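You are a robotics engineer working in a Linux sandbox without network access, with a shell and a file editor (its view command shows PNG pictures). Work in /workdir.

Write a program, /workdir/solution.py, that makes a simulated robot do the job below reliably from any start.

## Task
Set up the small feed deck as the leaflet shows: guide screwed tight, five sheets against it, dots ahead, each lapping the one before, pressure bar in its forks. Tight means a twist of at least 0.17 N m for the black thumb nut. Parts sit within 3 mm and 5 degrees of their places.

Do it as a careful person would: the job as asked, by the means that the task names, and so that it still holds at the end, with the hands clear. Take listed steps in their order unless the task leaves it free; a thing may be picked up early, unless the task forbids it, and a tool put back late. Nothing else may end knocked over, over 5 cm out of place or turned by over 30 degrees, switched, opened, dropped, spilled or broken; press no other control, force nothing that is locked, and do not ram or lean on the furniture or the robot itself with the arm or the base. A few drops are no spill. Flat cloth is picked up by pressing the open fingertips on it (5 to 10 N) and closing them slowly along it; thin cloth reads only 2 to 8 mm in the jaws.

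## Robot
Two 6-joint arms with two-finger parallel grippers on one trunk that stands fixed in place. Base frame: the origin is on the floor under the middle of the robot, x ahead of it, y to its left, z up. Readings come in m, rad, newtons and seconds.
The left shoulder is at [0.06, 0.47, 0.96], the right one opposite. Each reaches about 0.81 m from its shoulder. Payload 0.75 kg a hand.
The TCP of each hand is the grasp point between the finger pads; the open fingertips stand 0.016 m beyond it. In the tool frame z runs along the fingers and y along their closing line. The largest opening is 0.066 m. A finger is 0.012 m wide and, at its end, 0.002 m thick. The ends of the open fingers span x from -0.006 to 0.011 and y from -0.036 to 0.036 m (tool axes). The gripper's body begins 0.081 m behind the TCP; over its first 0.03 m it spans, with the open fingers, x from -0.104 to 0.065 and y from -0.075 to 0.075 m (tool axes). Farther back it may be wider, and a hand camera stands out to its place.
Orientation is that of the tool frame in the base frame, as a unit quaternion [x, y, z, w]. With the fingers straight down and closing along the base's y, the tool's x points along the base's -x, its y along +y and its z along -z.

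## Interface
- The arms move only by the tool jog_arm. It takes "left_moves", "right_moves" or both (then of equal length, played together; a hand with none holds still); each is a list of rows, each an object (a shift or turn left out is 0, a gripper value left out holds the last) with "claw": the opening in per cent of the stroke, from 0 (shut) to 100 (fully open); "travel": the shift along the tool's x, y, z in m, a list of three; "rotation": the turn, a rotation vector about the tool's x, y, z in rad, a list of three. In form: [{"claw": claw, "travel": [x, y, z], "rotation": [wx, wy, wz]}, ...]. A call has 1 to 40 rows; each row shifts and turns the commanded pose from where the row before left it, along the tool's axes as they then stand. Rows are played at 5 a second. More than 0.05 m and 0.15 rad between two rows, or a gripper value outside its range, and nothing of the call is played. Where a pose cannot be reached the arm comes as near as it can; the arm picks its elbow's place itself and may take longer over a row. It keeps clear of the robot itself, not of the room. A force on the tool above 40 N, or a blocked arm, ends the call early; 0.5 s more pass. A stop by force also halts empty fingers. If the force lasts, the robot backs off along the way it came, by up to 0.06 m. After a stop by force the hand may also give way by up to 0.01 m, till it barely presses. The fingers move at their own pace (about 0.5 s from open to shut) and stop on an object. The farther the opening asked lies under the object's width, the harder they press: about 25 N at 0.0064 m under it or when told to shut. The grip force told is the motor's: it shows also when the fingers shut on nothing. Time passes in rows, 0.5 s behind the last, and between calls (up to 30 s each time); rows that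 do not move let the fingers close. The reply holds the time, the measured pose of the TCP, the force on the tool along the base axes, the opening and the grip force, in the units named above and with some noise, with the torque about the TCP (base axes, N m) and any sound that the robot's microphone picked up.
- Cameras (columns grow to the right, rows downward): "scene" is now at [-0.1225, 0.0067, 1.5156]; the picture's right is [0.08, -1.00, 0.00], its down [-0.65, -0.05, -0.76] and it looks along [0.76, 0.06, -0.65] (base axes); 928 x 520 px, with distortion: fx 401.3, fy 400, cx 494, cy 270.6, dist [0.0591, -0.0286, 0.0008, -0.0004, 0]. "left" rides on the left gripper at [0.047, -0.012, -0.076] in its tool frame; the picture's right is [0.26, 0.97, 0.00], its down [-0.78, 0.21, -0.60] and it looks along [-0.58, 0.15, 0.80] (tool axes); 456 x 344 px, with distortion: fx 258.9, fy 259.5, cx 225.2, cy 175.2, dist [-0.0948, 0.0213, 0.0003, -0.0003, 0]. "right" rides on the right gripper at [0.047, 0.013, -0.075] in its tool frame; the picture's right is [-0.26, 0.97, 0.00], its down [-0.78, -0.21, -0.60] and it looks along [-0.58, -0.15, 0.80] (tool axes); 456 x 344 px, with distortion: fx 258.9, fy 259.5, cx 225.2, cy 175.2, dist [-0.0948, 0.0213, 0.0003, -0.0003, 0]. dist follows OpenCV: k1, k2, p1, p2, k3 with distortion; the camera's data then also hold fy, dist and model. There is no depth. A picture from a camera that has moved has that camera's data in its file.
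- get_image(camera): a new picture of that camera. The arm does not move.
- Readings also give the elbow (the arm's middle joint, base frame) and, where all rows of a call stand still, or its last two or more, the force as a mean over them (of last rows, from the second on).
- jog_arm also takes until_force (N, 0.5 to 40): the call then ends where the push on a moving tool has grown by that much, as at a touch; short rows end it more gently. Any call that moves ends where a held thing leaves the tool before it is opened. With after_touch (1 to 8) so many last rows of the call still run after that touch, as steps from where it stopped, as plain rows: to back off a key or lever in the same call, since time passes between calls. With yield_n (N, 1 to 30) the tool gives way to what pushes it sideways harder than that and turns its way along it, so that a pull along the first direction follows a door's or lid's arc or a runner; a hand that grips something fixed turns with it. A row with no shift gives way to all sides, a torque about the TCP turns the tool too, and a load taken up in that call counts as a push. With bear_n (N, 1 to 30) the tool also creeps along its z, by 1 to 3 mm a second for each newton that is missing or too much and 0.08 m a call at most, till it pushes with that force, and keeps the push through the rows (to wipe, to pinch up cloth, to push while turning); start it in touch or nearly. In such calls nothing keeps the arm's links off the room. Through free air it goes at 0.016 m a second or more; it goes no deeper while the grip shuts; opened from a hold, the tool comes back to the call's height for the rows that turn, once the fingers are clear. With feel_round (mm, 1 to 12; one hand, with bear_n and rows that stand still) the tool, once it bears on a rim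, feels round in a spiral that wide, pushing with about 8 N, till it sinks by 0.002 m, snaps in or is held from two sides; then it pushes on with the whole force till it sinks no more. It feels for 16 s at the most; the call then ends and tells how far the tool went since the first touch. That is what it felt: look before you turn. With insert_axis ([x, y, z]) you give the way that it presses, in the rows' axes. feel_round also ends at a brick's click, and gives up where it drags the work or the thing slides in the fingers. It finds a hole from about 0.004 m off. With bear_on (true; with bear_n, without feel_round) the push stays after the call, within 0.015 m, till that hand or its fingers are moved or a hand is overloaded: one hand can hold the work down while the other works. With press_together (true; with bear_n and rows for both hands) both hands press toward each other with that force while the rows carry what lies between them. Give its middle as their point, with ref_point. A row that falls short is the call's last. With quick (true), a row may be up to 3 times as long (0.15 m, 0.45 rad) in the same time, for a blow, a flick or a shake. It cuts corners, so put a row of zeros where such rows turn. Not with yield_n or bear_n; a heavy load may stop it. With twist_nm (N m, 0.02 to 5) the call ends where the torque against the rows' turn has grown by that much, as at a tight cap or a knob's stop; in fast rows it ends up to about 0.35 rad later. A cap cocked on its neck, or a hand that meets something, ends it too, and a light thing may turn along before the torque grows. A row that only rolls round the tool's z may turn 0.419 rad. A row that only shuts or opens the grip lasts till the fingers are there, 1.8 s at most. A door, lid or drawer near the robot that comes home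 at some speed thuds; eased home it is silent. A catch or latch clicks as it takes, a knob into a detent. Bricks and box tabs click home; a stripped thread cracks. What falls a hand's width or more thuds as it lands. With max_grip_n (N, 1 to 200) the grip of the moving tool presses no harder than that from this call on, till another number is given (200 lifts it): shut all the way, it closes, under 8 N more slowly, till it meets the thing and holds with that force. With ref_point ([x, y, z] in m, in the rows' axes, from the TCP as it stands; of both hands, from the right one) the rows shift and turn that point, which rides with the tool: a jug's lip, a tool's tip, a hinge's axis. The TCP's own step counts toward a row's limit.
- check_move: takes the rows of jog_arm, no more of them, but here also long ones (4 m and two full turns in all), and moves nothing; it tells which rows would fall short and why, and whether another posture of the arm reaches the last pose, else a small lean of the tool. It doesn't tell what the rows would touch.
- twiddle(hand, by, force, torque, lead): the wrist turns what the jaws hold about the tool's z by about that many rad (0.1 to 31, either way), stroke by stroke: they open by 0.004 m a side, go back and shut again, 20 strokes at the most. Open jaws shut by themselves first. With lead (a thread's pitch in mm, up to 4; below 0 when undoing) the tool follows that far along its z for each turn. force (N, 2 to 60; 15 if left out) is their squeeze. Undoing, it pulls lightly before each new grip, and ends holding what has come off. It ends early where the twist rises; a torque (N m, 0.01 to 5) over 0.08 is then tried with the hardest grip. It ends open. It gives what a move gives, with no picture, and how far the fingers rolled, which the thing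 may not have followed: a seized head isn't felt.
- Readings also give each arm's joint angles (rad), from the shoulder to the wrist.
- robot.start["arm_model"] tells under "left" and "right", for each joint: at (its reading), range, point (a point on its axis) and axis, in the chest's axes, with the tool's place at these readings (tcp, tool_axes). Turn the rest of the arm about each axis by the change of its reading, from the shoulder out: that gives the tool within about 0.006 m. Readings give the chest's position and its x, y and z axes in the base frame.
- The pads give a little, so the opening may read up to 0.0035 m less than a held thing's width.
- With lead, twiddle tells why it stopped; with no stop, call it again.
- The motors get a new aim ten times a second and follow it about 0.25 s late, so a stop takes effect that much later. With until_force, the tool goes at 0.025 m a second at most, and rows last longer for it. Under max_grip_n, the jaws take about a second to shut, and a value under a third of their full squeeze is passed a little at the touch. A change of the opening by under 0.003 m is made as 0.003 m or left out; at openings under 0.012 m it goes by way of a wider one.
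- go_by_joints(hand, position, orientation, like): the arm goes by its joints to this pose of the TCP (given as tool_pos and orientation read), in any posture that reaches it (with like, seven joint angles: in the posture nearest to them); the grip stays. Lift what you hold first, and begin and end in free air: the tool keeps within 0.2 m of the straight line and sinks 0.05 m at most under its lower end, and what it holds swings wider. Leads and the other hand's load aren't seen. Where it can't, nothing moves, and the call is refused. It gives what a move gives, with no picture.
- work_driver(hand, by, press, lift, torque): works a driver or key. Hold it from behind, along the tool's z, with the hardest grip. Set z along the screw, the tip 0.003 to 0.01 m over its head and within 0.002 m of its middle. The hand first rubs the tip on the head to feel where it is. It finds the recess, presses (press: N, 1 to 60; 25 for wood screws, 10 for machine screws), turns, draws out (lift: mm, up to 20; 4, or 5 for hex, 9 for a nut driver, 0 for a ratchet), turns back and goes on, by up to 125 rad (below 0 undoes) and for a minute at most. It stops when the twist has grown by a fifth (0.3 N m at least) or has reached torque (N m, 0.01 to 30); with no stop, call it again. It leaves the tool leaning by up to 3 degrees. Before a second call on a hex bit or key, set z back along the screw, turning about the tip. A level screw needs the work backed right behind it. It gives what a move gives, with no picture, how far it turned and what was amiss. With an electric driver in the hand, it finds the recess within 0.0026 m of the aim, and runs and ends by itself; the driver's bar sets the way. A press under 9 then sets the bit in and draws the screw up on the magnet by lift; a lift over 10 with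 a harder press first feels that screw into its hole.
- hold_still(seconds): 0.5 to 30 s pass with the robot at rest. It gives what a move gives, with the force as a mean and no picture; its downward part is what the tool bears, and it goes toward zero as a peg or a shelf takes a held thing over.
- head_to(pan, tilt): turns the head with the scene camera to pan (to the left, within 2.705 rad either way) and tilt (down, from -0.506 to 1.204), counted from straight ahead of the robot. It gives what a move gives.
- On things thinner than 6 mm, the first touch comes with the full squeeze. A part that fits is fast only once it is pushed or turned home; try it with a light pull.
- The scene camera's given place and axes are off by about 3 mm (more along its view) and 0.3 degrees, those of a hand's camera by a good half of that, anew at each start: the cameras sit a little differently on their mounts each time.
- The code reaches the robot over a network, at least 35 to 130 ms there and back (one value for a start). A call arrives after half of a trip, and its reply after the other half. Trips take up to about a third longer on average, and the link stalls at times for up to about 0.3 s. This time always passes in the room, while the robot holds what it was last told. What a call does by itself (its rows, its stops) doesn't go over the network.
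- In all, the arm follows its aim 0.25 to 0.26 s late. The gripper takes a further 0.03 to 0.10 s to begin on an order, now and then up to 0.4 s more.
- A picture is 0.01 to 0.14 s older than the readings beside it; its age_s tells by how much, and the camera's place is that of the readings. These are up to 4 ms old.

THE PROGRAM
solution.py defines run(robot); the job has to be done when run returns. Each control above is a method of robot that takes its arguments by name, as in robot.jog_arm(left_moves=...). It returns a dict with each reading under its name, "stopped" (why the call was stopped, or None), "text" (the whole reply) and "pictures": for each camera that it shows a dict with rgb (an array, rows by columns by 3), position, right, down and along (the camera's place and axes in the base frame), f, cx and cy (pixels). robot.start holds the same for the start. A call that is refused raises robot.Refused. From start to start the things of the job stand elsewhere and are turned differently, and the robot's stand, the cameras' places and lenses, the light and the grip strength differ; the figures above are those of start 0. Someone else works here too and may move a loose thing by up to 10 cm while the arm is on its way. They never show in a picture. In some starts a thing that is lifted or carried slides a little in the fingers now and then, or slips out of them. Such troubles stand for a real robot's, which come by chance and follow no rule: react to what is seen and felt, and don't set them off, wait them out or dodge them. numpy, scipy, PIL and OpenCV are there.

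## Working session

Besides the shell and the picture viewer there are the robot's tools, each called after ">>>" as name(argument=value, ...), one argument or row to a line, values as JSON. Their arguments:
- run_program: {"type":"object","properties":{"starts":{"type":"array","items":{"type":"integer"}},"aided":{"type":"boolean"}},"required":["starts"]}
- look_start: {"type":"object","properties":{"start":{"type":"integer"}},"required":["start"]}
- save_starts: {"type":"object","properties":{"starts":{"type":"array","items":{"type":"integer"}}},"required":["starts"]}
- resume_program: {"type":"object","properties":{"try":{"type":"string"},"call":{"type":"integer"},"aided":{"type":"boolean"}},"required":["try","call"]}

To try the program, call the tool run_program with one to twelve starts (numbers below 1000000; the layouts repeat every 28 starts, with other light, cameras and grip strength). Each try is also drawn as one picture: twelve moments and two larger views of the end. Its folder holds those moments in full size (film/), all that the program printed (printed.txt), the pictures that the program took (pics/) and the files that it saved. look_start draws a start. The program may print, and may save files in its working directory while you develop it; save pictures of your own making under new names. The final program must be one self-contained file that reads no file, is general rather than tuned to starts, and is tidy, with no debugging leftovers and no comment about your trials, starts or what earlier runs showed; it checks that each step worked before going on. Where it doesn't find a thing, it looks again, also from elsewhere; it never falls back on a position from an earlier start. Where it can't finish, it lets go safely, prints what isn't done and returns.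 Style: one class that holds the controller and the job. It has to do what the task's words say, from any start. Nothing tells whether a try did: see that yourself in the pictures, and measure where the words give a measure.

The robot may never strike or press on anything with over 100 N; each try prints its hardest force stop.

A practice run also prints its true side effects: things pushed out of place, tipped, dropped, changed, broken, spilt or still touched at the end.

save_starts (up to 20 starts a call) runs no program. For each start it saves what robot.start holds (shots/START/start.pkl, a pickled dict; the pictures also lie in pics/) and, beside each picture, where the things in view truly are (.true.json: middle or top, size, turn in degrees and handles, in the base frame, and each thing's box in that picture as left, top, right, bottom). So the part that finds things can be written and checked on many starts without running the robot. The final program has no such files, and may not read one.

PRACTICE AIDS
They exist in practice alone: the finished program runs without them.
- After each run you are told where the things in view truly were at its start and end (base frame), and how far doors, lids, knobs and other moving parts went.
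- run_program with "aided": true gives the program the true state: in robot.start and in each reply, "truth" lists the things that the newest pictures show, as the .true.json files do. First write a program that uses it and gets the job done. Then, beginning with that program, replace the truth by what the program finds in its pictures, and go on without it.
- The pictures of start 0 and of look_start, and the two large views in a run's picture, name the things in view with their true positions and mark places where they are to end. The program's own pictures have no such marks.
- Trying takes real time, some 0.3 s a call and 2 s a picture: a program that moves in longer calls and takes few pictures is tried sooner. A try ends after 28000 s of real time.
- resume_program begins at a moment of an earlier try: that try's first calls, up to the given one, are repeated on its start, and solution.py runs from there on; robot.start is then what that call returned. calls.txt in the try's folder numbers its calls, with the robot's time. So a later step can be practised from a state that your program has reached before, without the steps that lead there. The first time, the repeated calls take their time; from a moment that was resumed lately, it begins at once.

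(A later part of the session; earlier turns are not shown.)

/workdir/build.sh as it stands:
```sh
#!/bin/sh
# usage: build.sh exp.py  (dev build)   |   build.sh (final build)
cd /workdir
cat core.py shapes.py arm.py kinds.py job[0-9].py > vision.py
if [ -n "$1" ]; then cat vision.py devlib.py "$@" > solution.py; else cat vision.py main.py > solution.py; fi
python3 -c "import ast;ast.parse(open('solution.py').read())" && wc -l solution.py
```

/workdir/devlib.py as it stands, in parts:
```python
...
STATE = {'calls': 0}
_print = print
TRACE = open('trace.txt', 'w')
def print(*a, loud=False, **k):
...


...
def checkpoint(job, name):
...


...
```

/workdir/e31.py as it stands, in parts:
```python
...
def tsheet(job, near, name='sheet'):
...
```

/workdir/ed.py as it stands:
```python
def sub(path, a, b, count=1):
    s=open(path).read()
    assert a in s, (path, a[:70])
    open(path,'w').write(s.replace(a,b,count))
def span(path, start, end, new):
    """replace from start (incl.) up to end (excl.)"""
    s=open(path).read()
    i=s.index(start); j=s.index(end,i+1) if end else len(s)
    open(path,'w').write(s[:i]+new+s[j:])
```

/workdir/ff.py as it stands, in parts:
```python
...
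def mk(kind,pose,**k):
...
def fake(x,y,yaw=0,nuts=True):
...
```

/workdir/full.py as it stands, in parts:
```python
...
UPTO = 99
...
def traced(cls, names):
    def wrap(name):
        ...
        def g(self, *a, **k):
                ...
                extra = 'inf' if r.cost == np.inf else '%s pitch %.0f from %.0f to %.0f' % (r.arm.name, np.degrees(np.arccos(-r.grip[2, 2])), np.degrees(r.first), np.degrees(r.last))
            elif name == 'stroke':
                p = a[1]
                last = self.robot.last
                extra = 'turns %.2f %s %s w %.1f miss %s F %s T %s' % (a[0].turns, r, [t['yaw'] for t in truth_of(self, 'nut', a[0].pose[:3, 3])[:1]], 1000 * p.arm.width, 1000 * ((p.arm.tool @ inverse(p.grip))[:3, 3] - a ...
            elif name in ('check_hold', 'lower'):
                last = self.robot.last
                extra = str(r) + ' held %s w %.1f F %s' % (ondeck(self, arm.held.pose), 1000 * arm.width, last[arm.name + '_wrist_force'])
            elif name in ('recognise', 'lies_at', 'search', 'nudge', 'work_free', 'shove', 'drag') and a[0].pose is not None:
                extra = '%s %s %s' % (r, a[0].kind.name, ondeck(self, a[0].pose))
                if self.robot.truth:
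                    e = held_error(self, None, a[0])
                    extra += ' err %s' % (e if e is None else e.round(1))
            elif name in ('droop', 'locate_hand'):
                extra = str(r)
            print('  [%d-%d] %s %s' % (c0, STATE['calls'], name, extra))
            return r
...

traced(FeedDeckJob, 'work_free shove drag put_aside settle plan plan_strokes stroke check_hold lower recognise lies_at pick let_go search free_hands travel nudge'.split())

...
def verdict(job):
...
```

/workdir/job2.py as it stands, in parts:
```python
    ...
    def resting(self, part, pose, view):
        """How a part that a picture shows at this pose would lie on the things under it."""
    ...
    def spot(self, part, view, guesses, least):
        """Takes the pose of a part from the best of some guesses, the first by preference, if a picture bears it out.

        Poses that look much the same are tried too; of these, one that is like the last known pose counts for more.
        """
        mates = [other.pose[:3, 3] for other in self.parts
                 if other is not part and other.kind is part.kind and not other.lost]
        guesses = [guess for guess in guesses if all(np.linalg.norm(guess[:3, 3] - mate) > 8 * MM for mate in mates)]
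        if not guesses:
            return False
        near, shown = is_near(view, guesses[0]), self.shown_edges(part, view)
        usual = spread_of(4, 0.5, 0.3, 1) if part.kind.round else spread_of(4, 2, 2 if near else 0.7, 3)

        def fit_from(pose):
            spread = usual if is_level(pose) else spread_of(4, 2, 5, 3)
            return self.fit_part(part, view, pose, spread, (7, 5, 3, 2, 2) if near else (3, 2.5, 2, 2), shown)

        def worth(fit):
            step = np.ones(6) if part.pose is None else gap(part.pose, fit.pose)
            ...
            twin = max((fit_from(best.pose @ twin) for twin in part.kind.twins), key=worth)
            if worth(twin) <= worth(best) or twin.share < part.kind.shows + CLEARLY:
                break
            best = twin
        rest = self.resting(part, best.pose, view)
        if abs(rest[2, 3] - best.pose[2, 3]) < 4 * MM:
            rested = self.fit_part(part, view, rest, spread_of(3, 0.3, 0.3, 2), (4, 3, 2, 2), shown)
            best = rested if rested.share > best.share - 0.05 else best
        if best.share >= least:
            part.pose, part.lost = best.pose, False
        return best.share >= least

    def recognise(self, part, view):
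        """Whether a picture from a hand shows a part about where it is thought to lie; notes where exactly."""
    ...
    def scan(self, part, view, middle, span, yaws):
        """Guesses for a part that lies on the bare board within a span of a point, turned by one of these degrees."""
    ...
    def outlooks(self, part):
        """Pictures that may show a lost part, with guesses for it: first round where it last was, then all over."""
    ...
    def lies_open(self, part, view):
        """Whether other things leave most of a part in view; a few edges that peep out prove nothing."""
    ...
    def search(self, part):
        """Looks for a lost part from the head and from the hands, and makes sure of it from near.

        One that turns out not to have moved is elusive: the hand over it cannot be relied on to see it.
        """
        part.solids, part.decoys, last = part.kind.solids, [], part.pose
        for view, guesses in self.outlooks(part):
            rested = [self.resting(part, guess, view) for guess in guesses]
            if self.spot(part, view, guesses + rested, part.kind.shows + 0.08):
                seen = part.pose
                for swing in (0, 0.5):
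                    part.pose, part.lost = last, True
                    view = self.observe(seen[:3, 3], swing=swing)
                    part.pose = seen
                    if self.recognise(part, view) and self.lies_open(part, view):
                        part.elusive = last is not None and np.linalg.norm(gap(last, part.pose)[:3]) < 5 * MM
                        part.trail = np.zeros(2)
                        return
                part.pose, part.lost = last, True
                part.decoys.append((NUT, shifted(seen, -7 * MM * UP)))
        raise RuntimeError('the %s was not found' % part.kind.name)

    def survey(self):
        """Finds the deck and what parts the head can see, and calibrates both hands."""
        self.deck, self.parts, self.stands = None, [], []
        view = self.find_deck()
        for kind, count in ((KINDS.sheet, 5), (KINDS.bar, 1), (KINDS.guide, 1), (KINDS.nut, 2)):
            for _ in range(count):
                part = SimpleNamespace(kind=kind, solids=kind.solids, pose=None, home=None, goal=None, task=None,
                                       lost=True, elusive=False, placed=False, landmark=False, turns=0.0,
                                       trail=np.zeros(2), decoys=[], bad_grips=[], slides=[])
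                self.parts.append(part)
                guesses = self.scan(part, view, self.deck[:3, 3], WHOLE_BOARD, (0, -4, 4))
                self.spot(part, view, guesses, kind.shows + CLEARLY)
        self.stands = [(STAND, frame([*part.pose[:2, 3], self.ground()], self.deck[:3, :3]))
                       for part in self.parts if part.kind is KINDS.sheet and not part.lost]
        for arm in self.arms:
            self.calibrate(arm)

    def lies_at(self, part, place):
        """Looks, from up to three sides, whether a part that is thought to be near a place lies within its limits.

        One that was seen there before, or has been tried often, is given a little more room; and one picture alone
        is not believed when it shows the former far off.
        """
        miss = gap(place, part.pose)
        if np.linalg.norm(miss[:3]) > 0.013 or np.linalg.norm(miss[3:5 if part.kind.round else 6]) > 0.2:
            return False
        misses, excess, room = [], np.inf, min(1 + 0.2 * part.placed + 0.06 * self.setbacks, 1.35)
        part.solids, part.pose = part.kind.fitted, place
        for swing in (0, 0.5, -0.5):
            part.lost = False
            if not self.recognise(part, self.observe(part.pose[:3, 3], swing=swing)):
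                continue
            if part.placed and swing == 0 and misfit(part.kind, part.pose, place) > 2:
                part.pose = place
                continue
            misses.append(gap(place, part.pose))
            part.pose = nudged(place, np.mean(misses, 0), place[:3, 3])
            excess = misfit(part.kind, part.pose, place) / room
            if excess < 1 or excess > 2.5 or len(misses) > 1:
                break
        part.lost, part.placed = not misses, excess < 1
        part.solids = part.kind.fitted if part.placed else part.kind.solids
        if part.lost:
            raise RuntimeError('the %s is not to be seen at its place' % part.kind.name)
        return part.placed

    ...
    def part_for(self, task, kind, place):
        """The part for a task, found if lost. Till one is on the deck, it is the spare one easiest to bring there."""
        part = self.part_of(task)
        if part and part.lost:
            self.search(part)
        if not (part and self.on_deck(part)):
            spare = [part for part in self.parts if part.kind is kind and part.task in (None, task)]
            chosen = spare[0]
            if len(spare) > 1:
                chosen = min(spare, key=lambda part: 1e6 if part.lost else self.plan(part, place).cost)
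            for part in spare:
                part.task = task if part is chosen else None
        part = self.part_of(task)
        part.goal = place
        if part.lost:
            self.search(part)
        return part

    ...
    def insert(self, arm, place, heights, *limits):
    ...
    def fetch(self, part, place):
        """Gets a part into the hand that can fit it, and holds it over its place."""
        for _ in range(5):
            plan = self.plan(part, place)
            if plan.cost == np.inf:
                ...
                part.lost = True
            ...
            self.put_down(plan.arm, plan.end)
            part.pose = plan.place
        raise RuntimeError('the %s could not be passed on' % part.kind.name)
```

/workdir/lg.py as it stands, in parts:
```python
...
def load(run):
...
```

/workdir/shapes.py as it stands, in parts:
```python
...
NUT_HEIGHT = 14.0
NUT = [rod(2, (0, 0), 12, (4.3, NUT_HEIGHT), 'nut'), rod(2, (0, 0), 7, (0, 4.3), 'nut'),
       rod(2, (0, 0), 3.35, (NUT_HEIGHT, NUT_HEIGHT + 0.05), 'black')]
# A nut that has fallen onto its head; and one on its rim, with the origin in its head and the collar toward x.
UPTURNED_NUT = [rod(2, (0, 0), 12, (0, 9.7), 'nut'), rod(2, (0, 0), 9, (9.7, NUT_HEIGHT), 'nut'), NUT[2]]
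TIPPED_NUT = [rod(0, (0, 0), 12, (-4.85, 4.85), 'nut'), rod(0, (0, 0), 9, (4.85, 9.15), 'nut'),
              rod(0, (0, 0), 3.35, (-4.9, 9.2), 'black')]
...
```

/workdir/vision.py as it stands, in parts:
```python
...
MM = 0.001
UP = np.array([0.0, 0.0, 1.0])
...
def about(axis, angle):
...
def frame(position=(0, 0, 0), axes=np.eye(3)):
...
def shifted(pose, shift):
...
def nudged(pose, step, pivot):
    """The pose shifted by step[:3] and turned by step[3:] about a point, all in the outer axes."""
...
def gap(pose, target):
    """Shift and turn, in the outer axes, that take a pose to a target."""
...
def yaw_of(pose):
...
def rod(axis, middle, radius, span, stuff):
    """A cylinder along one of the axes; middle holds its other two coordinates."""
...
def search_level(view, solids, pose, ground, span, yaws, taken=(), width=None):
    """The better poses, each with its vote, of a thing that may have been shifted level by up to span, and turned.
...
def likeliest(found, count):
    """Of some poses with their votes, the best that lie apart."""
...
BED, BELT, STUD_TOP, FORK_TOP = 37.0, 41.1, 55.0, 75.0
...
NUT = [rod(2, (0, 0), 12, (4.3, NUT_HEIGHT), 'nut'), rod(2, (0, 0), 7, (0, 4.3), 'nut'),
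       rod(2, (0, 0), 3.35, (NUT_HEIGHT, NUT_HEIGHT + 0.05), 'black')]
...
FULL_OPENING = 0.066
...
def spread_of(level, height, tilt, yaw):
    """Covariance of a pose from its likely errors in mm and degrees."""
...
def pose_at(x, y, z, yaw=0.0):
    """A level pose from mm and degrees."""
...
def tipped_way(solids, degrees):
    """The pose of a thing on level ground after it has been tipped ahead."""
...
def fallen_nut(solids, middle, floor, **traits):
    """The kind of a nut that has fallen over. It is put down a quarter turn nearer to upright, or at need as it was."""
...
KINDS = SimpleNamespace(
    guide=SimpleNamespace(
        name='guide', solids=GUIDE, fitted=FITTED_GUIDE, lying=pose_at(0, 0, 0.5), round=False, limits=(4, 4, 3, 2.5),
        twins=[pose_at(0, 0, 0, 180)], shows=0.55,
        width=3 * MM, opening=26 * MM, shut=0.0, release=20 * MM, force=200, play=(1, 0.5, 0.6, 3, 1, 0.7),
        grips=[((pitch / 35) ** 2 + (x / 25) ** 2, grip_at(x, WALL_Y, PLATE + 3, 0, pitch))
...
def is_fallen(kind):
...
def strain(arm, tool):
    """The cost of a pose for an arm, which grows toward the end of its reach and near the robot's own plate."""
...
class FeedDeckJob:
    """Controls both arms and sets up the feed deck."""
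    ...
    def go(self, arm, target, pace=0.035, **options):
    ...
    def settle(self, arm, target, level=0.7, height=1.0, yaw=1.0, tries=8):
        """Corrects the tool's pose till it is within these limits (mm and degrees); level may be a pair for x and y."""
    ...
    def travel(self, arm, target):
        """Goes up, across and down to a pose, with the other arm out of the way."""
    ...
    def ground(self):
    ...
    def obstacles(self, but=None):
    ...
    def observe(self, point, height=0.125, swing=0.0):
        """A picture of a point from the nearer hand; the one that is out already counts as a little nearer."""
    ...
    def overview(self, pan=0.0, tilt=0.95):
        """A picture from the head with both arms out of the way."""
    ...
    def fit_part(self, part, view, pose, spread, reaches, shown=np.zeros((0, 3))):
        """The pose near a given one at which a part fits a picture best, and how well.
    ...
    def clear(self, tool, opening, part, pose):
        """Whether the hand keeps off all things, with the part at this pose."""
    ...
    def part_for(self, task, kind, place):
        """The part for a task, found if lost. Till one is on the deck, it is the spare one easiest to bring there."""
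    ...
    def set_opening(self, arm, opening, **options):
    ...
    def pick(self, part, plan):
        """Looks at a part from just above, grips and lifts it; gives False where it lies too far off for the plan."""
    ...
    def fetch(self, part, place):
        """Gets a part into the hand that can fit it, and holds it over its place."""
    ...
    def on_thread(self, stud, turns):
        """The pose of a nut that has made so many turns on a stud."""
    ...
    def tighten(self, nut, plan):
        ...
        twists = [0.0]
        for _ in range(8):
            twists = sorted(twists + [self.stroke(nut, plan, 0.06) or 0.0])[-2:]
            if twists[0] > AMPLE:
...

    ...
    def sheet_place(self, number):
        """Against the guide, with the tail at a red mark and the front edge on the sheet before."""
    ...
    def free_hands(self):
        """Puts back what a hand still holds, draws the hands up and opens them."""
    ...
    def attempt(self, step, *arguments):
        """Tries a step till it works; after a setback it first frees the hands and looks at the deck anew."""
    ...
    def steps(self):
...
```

View /workdir/v/m.png

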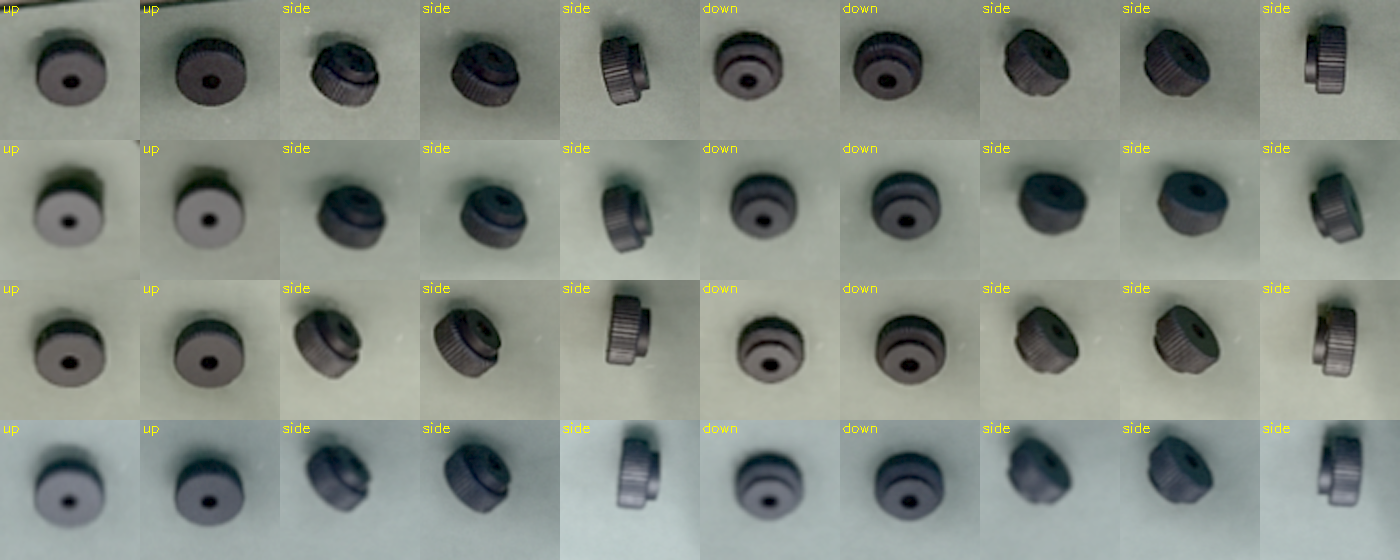

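```bash
cd /workdir && cat > t10.py <<'EOF'
from ff import *
import pickle
from multiprocessing import Pool
def models(r):
    return dict(up=[rod(2,(0,0),12,(4.3,14),'nut'),rod(2,(0,0),r,(0,4.3),'nut'),NUT[2]],
      down=[rod(2,(0,0),12,(0,9.7),'nut'),rod(2,(0,0),r,(9.7,14),'nut'),NUT[2]],
      side=[rod(0,(0,0),12,(-4.85,4.85),'nut'),rod(0,(0,0),r,(4.85,9.15),'nut'),rod(0,(0,0),3.35,(-4.9,9.2),'black')])
def fits(s,name,solids,yaws):
    job=fake(0,0); job.deck=s['deck']; job.obstacles=lambda but=None:s['obstacles']
    part=mk(KINDS.nut,None); part.solids=solids
    out=[]
    for yaw in yaws:
        pose=frame([*s['pose'][:2,3],job.ground()+(0.0125 if name=='side' else 0.0005)],about('z',yaw))
        g=likeliest(search_level(s['view'],solids,pose,s['obstacles'],(0.012,0.012),[0]),1)[0]
        out.append(job.fit_part(part,s['view'],g,spread_of(4,0.5,0.3,8 if name=='side' else 1),(7,5,3,2,2)))
    return max(out,key=lambda f:f.score)
def radius(a):
    s,r=a
    return fits(s,s['label'],models(r)[s['label']],[yaw_of(s['pose'])]).share
S=[s for r in sorted(glob.glob('runs/075_*')) for s in pickle.load(open(r+'/shots.pkl','rb')) if s['height']<1]
def allfits(s):
    M=models(8)
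    return {n:fits(s,n,M[n],np.radians(np.arange(0,360,20)) if n=='side' else [0]) for n in M}
if __name__=='__main__':
  with Pool(4) as P:
    for r in (7,7.5,8,8.5,9):
        print(r,{l:np.mean(P.map(radius,[(s,r) for s in S if s['label']==l])).round(3) for l in ('up','down','side')})
    R=P.map(allfits,S)
  pickle.dump(R,open('t10.pkl','wb'))
  for s,F in zip(S,R):
    best=max(F,key=lambda n:F[n].score); b2=max(F,key=lambda n:F[n].share)
    dy=np.degrees((yaw_of(F['side'].pose)-yaw_of(s['pose'])+np.pi)%(2*np.pi)-np.pi)
    print('%-4s h%.2f'%(s['label'],s['height']),' '.join('%s %.2f/%3.0f'%(n,F[n].share,F[n].score) for n in F),'' if best==s['label'] else 'SCORE','' if b2==s['label'] else 'SHARE','dyaw %.0f'%dy if s['label']=='side' else '')
EOF
python3 t10.py > /tmp/o.txt; head -5 /tmp/o.txt; grep -c SCORE /tmp/o.txt;  grep -c SHARE /tmp/o.txt; wc -l /tmp/o.txt; sed -n 6,75p /tmp/o.txt
```

```text
7 {'up': np.float64(0.973), 'down': np.float64(0.805), 'side': np.float64(0.827)}
7.5 {'up': np.float64(0.973), 'down': np.float64(0.852), 'side': np.float64(0.857)}
8 {'up': np.float64(0.973), 'down': np.float64(0.925), 'side': np.float64(0.882)}
8.5 {'up': np.float64(0.973), 'down': np.float64(0.948), 'side': np.float64(0.891)}
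9 {'up': np.float64(0.973), 'down': np.float64(0.943), 'side': np.float64(0.889)}
0
0
138 /tmp/o.txt
up   h0.16 up 0.98/149 down 0.60/ 92 side 0.65/ 95   
up   h0.12 up 0.99/150 down 0.57/ 85 side 0.66/ 96   
up   h0.12 up 0.99/149 down 0.53/ 74 side 0.64/ 92   
up   h0.12 up 0.98/148 down 0.60/ 91 side 0.63/ 87   
up   h0.08 up 0.97/138 down 0.59/ 84 side 0.61/ 81   
up   h0.08 up 0.99/143 down 0.54/ 74 side 0.64/ 89   
up   h0.08 up 0.95/135 down 0.52/ 69 side 0.57/ 73   
side h0.16 up 0.52/ 58 down 0.47/ 59 side 0.92/152   dyaw -5
side h0.12 up 0.55/ 64 down 0.44/ 51 side 0.89/143   dyaw -3
side h0.12 up 0.45/ 43 down 0.45/ 55 side 0.85/138   dyaw -3
side h0.12 up 0.27/  8 down 0.41/ 43 side 0.89/148   dyaw -5
side h0.08 up 0.44/ 39 down 0.34/ 25 side 0.87/137   dyaw -4
side h0.08 up 0.40/ 31 down 0.34/ 26 side 0.80/ 65   dyaw -1
side h0.08 up 0.48/ 46 down 0.39/ 37 side 0.90/143   dyaw -1
down h0.16 up 0.74/101 down 0.95/174 side 0.80/ 95   
down h0.12 up 0.74/100 down 0.98/183 side 0.75/ 86   
down h0.12 up 0.72/ 96 down 0.98/184 side 0.63/ 87   
down h0.12 up 0.74/100 down 0.89/161 side 0.75/ 86   
down h0.08 up 0.58/ 65 down 0.95/170 side 0.77/ 87   
down h0.08 up 0.61/ 71 down 0.89/156 side 0.55/ 69   
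down h0.08 up 0.59/ 67 down 0.92/160 side 0.73/ 82   
side h0.16 up 0.45/ 44 down 0.48/ 60 side 0.91/117   dyaw 1
side h0.12 up 0.49/ 50 down 0.43/ 48 side 0.98/130   dyaw -2
side h0.12 up 0.40/ 34 down 0.35/ 29 side 0.77/ 81   dyaw -1
side h0.12 up 0.46/ 46 down 0.49/ 64 side 0.94/118   dyaw -1
side h0.08 up 0.29/ 11 down 0.42/ 44 side 0.95/121   dyaw -2
side h0.08 up 0.48/ 46 down 0.28/ 12 side 0.91/ 66   dyaw -0
side h0.08 up 0.46/ 43 down 0.40/ 41 side 0.95/119   dyaw 1
up   h0.16 up 0.99/152 down 0.62/ 96 side 0.66/ 94   
up   h0.12 up 0.99/150 down 0.55/ 78 side 0.66/ 96   
up   h0.12 up 0.99/150 down 0.55/ 78 side 0.61/ 85   
up   h0.12 up 0.98/148 down 0.59/ 91 side 0.64/ 92   
up   h0.08 up 0.99/141 down 0.52/ 69 side 0.60/ 80   
up   h0.08 up 0.99/141 down 0.53/ 72 side 0.63/ 88   
up   h0.08 up 0.96/137 down 0.50/ 64 side 0.62/ 84   
up   h0.16 up 0.85/122 down 0.42/ 45 side 0.50/ 46   
up   h0.12 up 0.97/144 down 0.43/ 47 side 0.42/ 41   
up   h0.12 up 0.91/135 down 0.46/ 56 side 0.46/ 42   
up   h0.12 up 0.95/142 down 0.48/ 60 side 0.50/ 60   
up   h0.08 up 0.93/132 down 0.59/ 82 side 0.48/ 58   
up   h0.08 up 0.92/129 down 0.46/ 54 side 0.49/ 57   
up   h0.08 up 0.97/140 down 0.60/ 85 side 0.53/ 68   
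side h0.16 up 0.54/ 62 down 0.41/ 44 side 0.87/139   dyaw -2
side h0.12 up 0.51/ 55 down 0.39/ 38 side 0.93/153   dyaw -1
side h0.12 up 0.46/ 45 down 0.46/ 58 side 0.85/138   dyaw -3
side h0.12 up 0.52/ 57 down 0.43/ 49 side 0.96/159   dyaw -2
side h0.08 up 0.47/ 44 down 0.34/ 27 side 0.95/155   dyaw -5
side h0.08 up 0.35/ 22 down 0.42/ 44 side 0.78/ 95   dyaw -2
side h0.08 up 0.47/ 44 down 0.33/ 22 side 0.88/139   dyaw -2
down h0.16 up 0.76/106 down 0.92/168 side 0.63/ 90   
down h0.12 up 0.72/ 96 down 0.94/174 side 0.76/ 88   
down h0.12 up 0.75/102 down 0.97/180 side 0.61/ 85   
down h0.12 up 0.68/ 89 down 0.91/166 side 0.81/ 96   
down h0.08 up 0.53/ 56 down 0.95/169 side 0.66/ 69   
down h0.08 up 0.53/ 56 down 0.95/167 side 0.69/ 75   
down h0.08 up 0.50/ 50 down 0.85/146 side 0.76/ 87   
side h0.16 up 0.45/ 44 down 0.36/ 32 side 0.92/118   dyaw -3
side h0.12 up 0.43/ 39 down 0.39/ 40 side 0.97/126   dyaw -1
side h0.12 up 0.35/ 22 down 0.42/ 45 side 0.90/120   dyaw 1
side h0.12 up 0.42/ 38 down 0.39/ 40 side 0.94/118   dyaw 7
side h0.08 up 0.38/ 27 down 0.32/ 21 side 0.95/118   dyaw -0
side h0.08 up 0.35/ 23 down 0.28/ 12 side 0.73/ 74   dyaw 2
side h0.08 up 0.41/ 34 down 0.33/ 24 side 0.95/122   dyaw 6
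up   h0.16 up 0.95/142 down 0.57/ 84 side 0.57/ 80   
up   h0.12 up 0.99/151 down 0.60/ 91 side 0.68/101   
up   h0.12 up 0.96/144 down 0.58/ 86 side 0.60/ 83   
up   h0.12 up 0.98/148 down 0.58/ 86 side 0.62/ 88   
up   h0.08 up 0.97/139 down 0.54/ 72 side 0.61/ 82   
up   h0.08 up 1.00/145 down 0.54/ 74 side 0.64/ 89   
up   h0.08 up 0.94/135 down 0.50/ 63 side 0.59/ 78   
```

```bash
cd /workdir && grep -v "steer\|held " runs/075_start77/trace.txt | tail -32 | cut -c1-170; for r in 12 43 34; do grep "fit ? \|pick" runs/075_start$r/trace.txt | cut -c1-60 | tail -32 | awk '{printf "%s/%s ", $7, $9} /pick/{print ""}'; done; ls runs/075_start77/pics | grep png | tail -3
```

```text
  [232-232] recognise True nut [ -34.45 -241.31   11.91    0.01    0.04  -24.19] err [  1.5  -0.5  -5.9  90.    0.   68.  -25.4]
  [232-232] plan right cost 6.5 staged True grip [ -9.15   0.     7.94   0.   128.     0.  ] end [ -28.01 -235.      9.7    15.69   89.    -15.69]
  [232-233] travel 
      pic 66 right fit DECK share 0.57 n 30 step [-0.4  0.3 -0.5 -0.   0.2  0.1]
      pic 66 right fit ? share 0.85 n 99 step [ 2.1  0.1  1.1 -1.6 -3.7  3. ]
      pic 66 right fit ? share 0.84 n 97 step [-3.3  3.8  1.  -1.5 -3.8  0.7]
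      pic 66 right fit ? share 0.75 n 87 step [-0.8  0.6  0.5 -0.  -0.1  0.1]
  [234-234] recognise True nut [ -32.35 -241.12   12.98   -0.74   -3.97  -21.15] err [ -0.2  -0.8  -7.   90.    4.   68.  -22.4]
  [235-235] settle True [ 0.12  0.64 -1.61  0.26  0.36 -0.17]
      pic 67 right fit ? share 0.55 n 60 step [-0.4  0.5  0.5 -0.  -0.   0.2]
      pic 68 right fit ? share 0.40 n 33 step [-0.5  0.1  0.2  0.   0.  -0.1]
  [232-238] pick raised the nut is no longer under the hand
all last):
  File "solution.py", line 2132, in run
    dev_run(spy)
    ~~~~~~~^^^^^
  File "solution.py", line 2389, in dev_run
    quarter(job, nut, KINDS.tipped, KINDS.nut)
    ~~~~~~~^^^^^^^^^^^^^^^^^^^^^^^^^^^^^^^^^^^
  File "solution.py", line 2358, in quarter
    if job.pick(nut, plan):
       ~~~~~~~~^^^^^^^^^^^
  File "solution.py", line 2164, in g
    r = f(self, *a, **k)
  File "solution.py", line 1517, in pick
    self.come_down(arm, part, grip, kind.opening)
    ~~~~~~~~~~~~~~^^^^^^^^^^^^^^^^^^^^^^^^^^^^^^^
  File "solution.py", line 1501, in come_down
    raise RuntimeError('the %s is no longer under the hand' % part.kind.name)
RuntimeError: the nut is no longer under the hand

calls 238 pictures 69 cpu 71 t 399
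0.92/157 0.93/159 0.76/136 0.77/137 0.76/138 0.60/95 0.52/80 / 
0.66/64 0.65/65 0.20/38 0.97/187 0.97/186 0.92/148 0.92/148 0.96/154 0.89/102 0.89/103 / 
0.46/41 0.38/40 0.96/129 0.96/130 0.96/130 0.87/109 0.86/108 0.89/121 0.72/87 0.71/88 / 
1.00/60 1.00/60 0.92/159 0.90/155 0.82/122 0.83/123 0.81/120 0.69/94 0.52/49 / 
0.74/54 0.72/51 0.97/187 0.97/187 0.97/187 0.79/157 0.79/161 0.80/168 0.72/150 0.65/125 / 
0.66/89 0.61/82 0.97/132 0.98/133 0.99/133 0.78/107 0.78/107 0.80/111 0.67/78 0.71/86 / 
0.89/54 0.89/54 0.90/154 0.90/154 0.84/123 0.84/123 0.84/123 0.68/94 0.55/52 / 
0.84/61 0.80/63 0.95/181 0.95/181 0.94/180 0.81/171 0.82/174 0.83/176 0.73/153 0.71/138 / 
0.57/77 0.57/77 0.98/127 0.98/128 0.97/127 0.89/112 0.89/112 0.82/113 0.70/79 0.65/77 / 
0.64/39 0.82/31 264_right.png
266_right.png
268_right.png
```

```bash
cd /workdir && cat > /tmp/p.py <<'EOF'
import sys; sys.path.insert(0,'/workdir')
from ed import *
sub('shapes.py', "rod(2, (0, 0), 7, (0, 4.3), 'nut')", "rod(2, (0, 0), 8.5, (0, 4.3), 'nut')")
sub('shapes.py', "rod(2, (0, 0), 9, (9.7, NUT_HEIGHT)", "rod(2, (0, 0), 8.5, (9.7, NUT_HEIGHT)")
sub('shapes.py', "rod(0, (0, 0), 9, (4.85, 9.15)", "rod(0, (0, 0), 8.5, (4.85, 9.15)")
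sub('job2.py', """        Poses that look much the same are tried too; of these, one that is like the last known pose counts for more.
""", """        Poses that look much the same are tried too; of these, one that is like the last known pose counts for more.
        Gives the score of the fit, or 0.
""")
sub('job2.py', "other.kind is part.kind and not other.lost]", "other.kind.name == part.kind.name and not other.lost]")
sub('job2.py', """        if not guesses:
            return False
""", """        if not guesses:
            return 0
""")
sub('job2.py', """        if best.share >= least:
            part.pose, part.lost = best.pose, False
        return best.share >= least
""", """        if best.share < least:
            return 0
        part.pose, part.lost = best.pose, False
        return best.score

    def make_out_nut(self, part, view, guesses):
        \"\"\"Tells by the best fit near some guesses whether a nut stands upright, on its head or on its rim.\"\"\"
        if part.kind.name != 'nut':
            return False
        fits = [(0, KINDS.nut, part.pose)]
        for kind in (KINDS.nut, KINDS.upturned, KINDS.tipped):
            part.kind, part.solids, poses = kind, kind.solids, list(guesses)
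            for rest in [self.resting(part, guess, view) for guess in guesses]:
                for yaw in np.radians([0] if kind.round else range(0, 360, 30)):
                    poses += likeliest(search_level(view, kind.solids, rest, self.obstacles(part), (0.015, 0.015), [yaw]), 1)
            fits.append((self.spot(part, view, poses, 0.72 if is_fallen(kind) else kind.shows + 0.08), kind, part.pose))
        score, part.kind, part.pose = max(fits, key=lambda fit: fit[0])
        part.solids = part.kind.solids
        return score > 0
""")
span('job2.py', "        part.solids, part.decoys, last = part.kind.solids, [], part.pose", "    def survey(self)", '''        kind, last = getattr(KINDS, part.kind.name), part.pose
        part.kind, part.solids, part.decoys = kind, kind.solids, []
        for view, guesses in self.outlooks(part):
            rested = [self.resting(part, guess, view) for guess in guesses]
            if self.spot(part, view, guesses + rested, kind.shows + 0.08) or self.make_out_nut(part, view, guesses):
                seen = part.pose
                for swing in (0, 0.5):
                    part.pose, part.lost = last, True
                    view = self.observe(seen[:3, 3], swing=swing)
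                    part.pose = seen
                    self.make_out_nut(part, view, [seen])
                    if self.recognise(part, view) and self.lies_open(part, view):
                        part.elusive = last is not None and np.linalg.norm(gap(last, part.pose)[:3]) < 5 * MM
                        part.trail = np.zeros(2)
                        return
                part.kind, part.solids, part.pose, part.lost = kind, kind.solids, last, True
                part.decoys.append((NUT, shifted(seen, -7 * MM * UP)))
        raise RuntimeError('the %s was not found' % kind.name)

''')
sub('job2.py', "        if np.linalg.norm(miss[:3]) > 0.013 or np.linalg.norm(miss[3:5 if part.kind.round else 6]) > 0.2:\n",
 "        turned = np.linalg.norm(miss[3:5 if part.kind.round else 6])\n        if np.linalg.norm(miss[:3]) > 0.013 or turned > 0.2 or is_fallen(part.kind):\n")
sub('job2.py', "if part.kind is kind and part.task in (None, task)]", "if part.kind.name == kind.name and part.task in (None, task)]")
sub('job2.py', """        for _ in range(5):
            plan = self.plan(part, place)""", """        for _ in range(8):
            plan = self.plan(part, place)""")
sub('job2.py', """            part.pose = plan.place
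        raise""", """            part.pose = plan.place
            if is_fallen(part.kind):
                self.search(part)
        raise""")
EOF
python3 /tmp/p.py; ./build.sh; cat > t11.py <<'EOF'
from ff import *
import pickle,time
from multiprocessing import Pool
S=[s for r in sorted(glob.glob('runs/075_*')) for s in pickle.load(open(r+'/shots.pkl','rb'))]
def one(i):
    s=S[i]; job=fake(0,0); job.deck=s['deck']; job.parts=[]; job.obstacles=lambda but=None:s['obstacles']
    rng=np.random.default_rng(i)
    part=mk(KINDS.nut,None); g=frame([*(s['pose'][:2,3]+rng.normal(size=2)*0.005),job.ground()+0.0005],np.eye(3)); part.pose=g
    t=time.time()
    up=job.spot(part,s['view'],job.scan(part,s['view'],g[:3,3],(0.12,0.12),[0]),0.58); d=np.linalg.norm(part.pose[:2,3]-s['pose'][:2,3])*1000
    G=job.scan(part,s['view'],g[:3,3],(0.12,0.12),[0]); dg=min([np.linalg.norm(x[:2,3]-s['pose'][:2,3])*1000 for x in G]+[999])
    part.pose=g
    ok=job.make_out_nut(part,s['view'],[g])
    name={id(KINDS.nut):'up',id(KINDS.upturned):'down',id(KINDS.tipped):'side'}[id(part.kind)]
    dy=np.degrees((yaw_of(part.pose)-yaw_of(s['pose'])+np.pi)%(2*np.pi)-np.pi) if name=='side' else 0
    return s['label'],s['height'],ok,name,round(dy),bool(up),round(d),round(dg),round(time.time()-t,1)
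with Pool(4) as P: R=P.map(one,range(len(S)))
for r in R:
    if r[1]==1 or not r[2] or r[0]!=r[3] or abs(r[4])>12 or r[7]>15: print(r)
print(len(R),np.mean([r[-1] for r in R]))
EOF
python3 t11.py
```

```text
2012 solution.py
('up', 1, True, 'up', 0, True, 2, 5, 3.6)
('side', 0.08, False, 'up', 0, False, 18, 2, 4.0)
('side', 1, True, 'side', -8, True, 88, 5, 3.3)
('down', 1, True, 'up', 0, True, 88, 8, 4.2)
('side', 1, True, 'side', 6, True, 87, 10, 4.1)
('up', 1, True, 'up', 0, True, 8, 8, 3.4)
('up', 1, True, 'up', 0, True, 0, 1, 2.1)
('side', 1, True, 'side', -8, True, 90, 1, 3.2)
('down', 1, True, 'up', 0, True, 90, 2, 2.9)
('side', 1, True, 'side', 112, True, 90, 8, 3.0)
('up', 1, True, 'up', 0, True, 7, 9, 2.8)
('up', 1, True, 'up', 0, True, 1, 3, 3.4)
('side', 1, True, 'side', 175, True, 10, 12, 2.7)
('down', 1, True, 'down', 0, True, 2, 2, 3.2)
('side', 1, True, 'side', 15, False, 4, 2, 4.2)
('up', 1, True, 'up', 0, True, 1, 2, 4.2)
('up', 1, True, 'up', 0, True, 1, 1, 2.4)
('side', 1, True, 'down', 0, True, 129, 3, 2.7)
('down', 1, True, 'down', 0, True, 3, 3, 2.7)
('side', 0.08, False, 'up', 0, False, 8, 10, 2.0)
('side', 1, True, 'up', 0, True, 8, 11, 2.8)
152 3.8440789473684207
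```

```bash
cd /workdir && cat > e37.py <<'EOF'


KX = fallen_nut(NUT, 0, 3.5, ways=KINDS.upturned.ways)
KX.releases = [r for r in KX.releases if r[0] < 4]
rng = np.random.default_rng()
NUTS, SHEETS = True, True


def spill_nut(job, stud):
    nut = job.part_for(stud, KINDS.nut, job.on_thread(stud, 0))
    nut.kind, nut.solids = KX, KX.solids
    try:
        for _ in range(3):
            plan = job.plan(nut, None)
            if plan.cost == np.inf:
                return
            if job.pick(nut, plan):
                break
        arm = plan.arm
        for _ in range(300):
            over = rng.random() < 0.3
            spot = pose_at(rng.uniform(-120, 100), rng.uniform(-100, 30) if over else rng.uniform(-290, -150), BELT * over + rng.uniform(5, 40), rng.uniform(-180, 180))
            tool = job.deck @ spot @ tipped_way(NUT, rng.uniform(80, 115)) @ arm.grip
            if strain(arm, tool) < 2 and job.clear(tool, FULL_OPENING, nut, nut.pose):
                break
        job.travel(arm, tool)
        arm.held = None
        job.set_opening(arm, 0.04)
        nut.pose, nut.lost = frame(nut.pose[:3, 3]), True
        job.robot.hold_still(seconds=1.5)
    finally:
        nut.kind, nut.solids = KINDS.nut, NUT
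    job.free_hands()
    job.overview()
    print('nut', tsheet(job, nut.pose[:3, 3], 'nut').round(), loud=True)


def spill_sheet(job, layer):
    place = job.sheet_place(layer)
    sheet = job.part_for(layer, KINDS.sheet, place)
    plan = job.fetch(sheet, place)
    arm = plan.arm
    for _ in range(300):
        step = np.r_[np.array([rng.uniform(-22, 14), rng.uniform(-12, 0), rng.uniform(6, 28)]) * MM, 0, 0, np.radians(rng.uniform(-5, 5))]
        tool = nudged(plan.end, step, plan.end[:3, 3]) @ arm.grip
        if strain(arm, tool) < np.inf and job.clear(tool, FULL_OPENING, sheet, sheet.pose):
            break
    job.go(arm, tool)
    job.settle(arm, tool, 2, 2, 2, tries=2)
    arm.held = None
    job.set_opening(arm, FULL_OPENING)
    sheet.lost = True
    job.robot.hold_still(seconds=1.0)
    job.free_hands()
    job.overview()
    print('sheet', layer, (tsheet(job, sheet.pose[:3, 3]) - [100 - 45 * layer, -30, 42, -90, 0]).round(), loud=True)


def dev_run(robot):
    job = FeedDeckJob(robot)
    STATE['job'] = job
    for i, step in list(enumerate(job.steps()))[:UPTO]:
        print('#### step %d %s' % (i, step[0]))
        STATE['why'], spilled = [], False
        job.setbacks = 0
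        try:
            if step[1] == job.set_nut and NUTS:
                spilled = True
                spill_nut(job, step[2])
            if step[0].startswith('sheet') and SHEETS:
                spilled = True
                spill_sheet(job, step[2] - 1)
        except RuntimeError as e:
            print('setup', e, loud=True)
            job.attempt(job.free_hands)
        if spilled:
            checkpoint(job, 's%d' % i)
        c0 = STATE['calls']
        ok = job.attempt(*step[1:])
        if spilled or STATE['why']:
            print('   step %d' % i, 'OK' if ok else 'FAILED', ''.join(STATE['why']), STATE['calls'] - c0, loud=True)
        if not ok:
            break
        checkpoint(job, str(i + 1))
    job.attempt(job.withdraw)
    verdict(job)


_print0 = print


def print(*a, loud=False, **k):
    s = str(a[0])
    if s.startswith('Setback'):
        STATE.setdefault('why', []).append(next((c for key, c in (('no hand', 'P'), ('slipped', 's'), ('not found', 'F'), ('between', 'b'), ('not where', 'w'), ('no longer', 'u'), ('not lie', 'l'), ('stopped', 'X'), ('get where', 'g'), ('not to be seen', 'n'), ('held up', 'h')) if key in s), '?'))
        return _print(*a, file=TRACE, flush=True)
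    _print0(*a, loud=loud, **k)


for _name in ('shove', 'drag', 'lay_sheet', 'put_aside'):
    def _wrap(name, f):
        def g(self, *a, **k):
            r = f(self, *a, **k)
            STATE.setdefault('why', []).append(dict(shove='>' if r else '/', drag='~', lay_sheet='L', put_aside='A')[name])
            return r
        setattr(FeedDeckJob, name, g)
    _wrap(_name, getattr(FeedDeckJob, _name))
EOF
sed -i "s/traced(FeedDeckJob, 'work_free/traced(FeedDeckJob, 'make_out_nut work_free/; s/elif name in ('recognise', 'lies_at',/elif name in ('make_out_nut', 'recognise', 'lies_at',/; s/extra = '%s %s %s' % (r, a\[0\].kind.name, ondeck/extra = '%s %s %s' % (r, next((n for n, v in vars(KINDS).items() if v is a[0].kind), 'x'), ondeck/" full.py; ./build.sh full.py e31.py e37.py
```

```text
2457 solution.py
```

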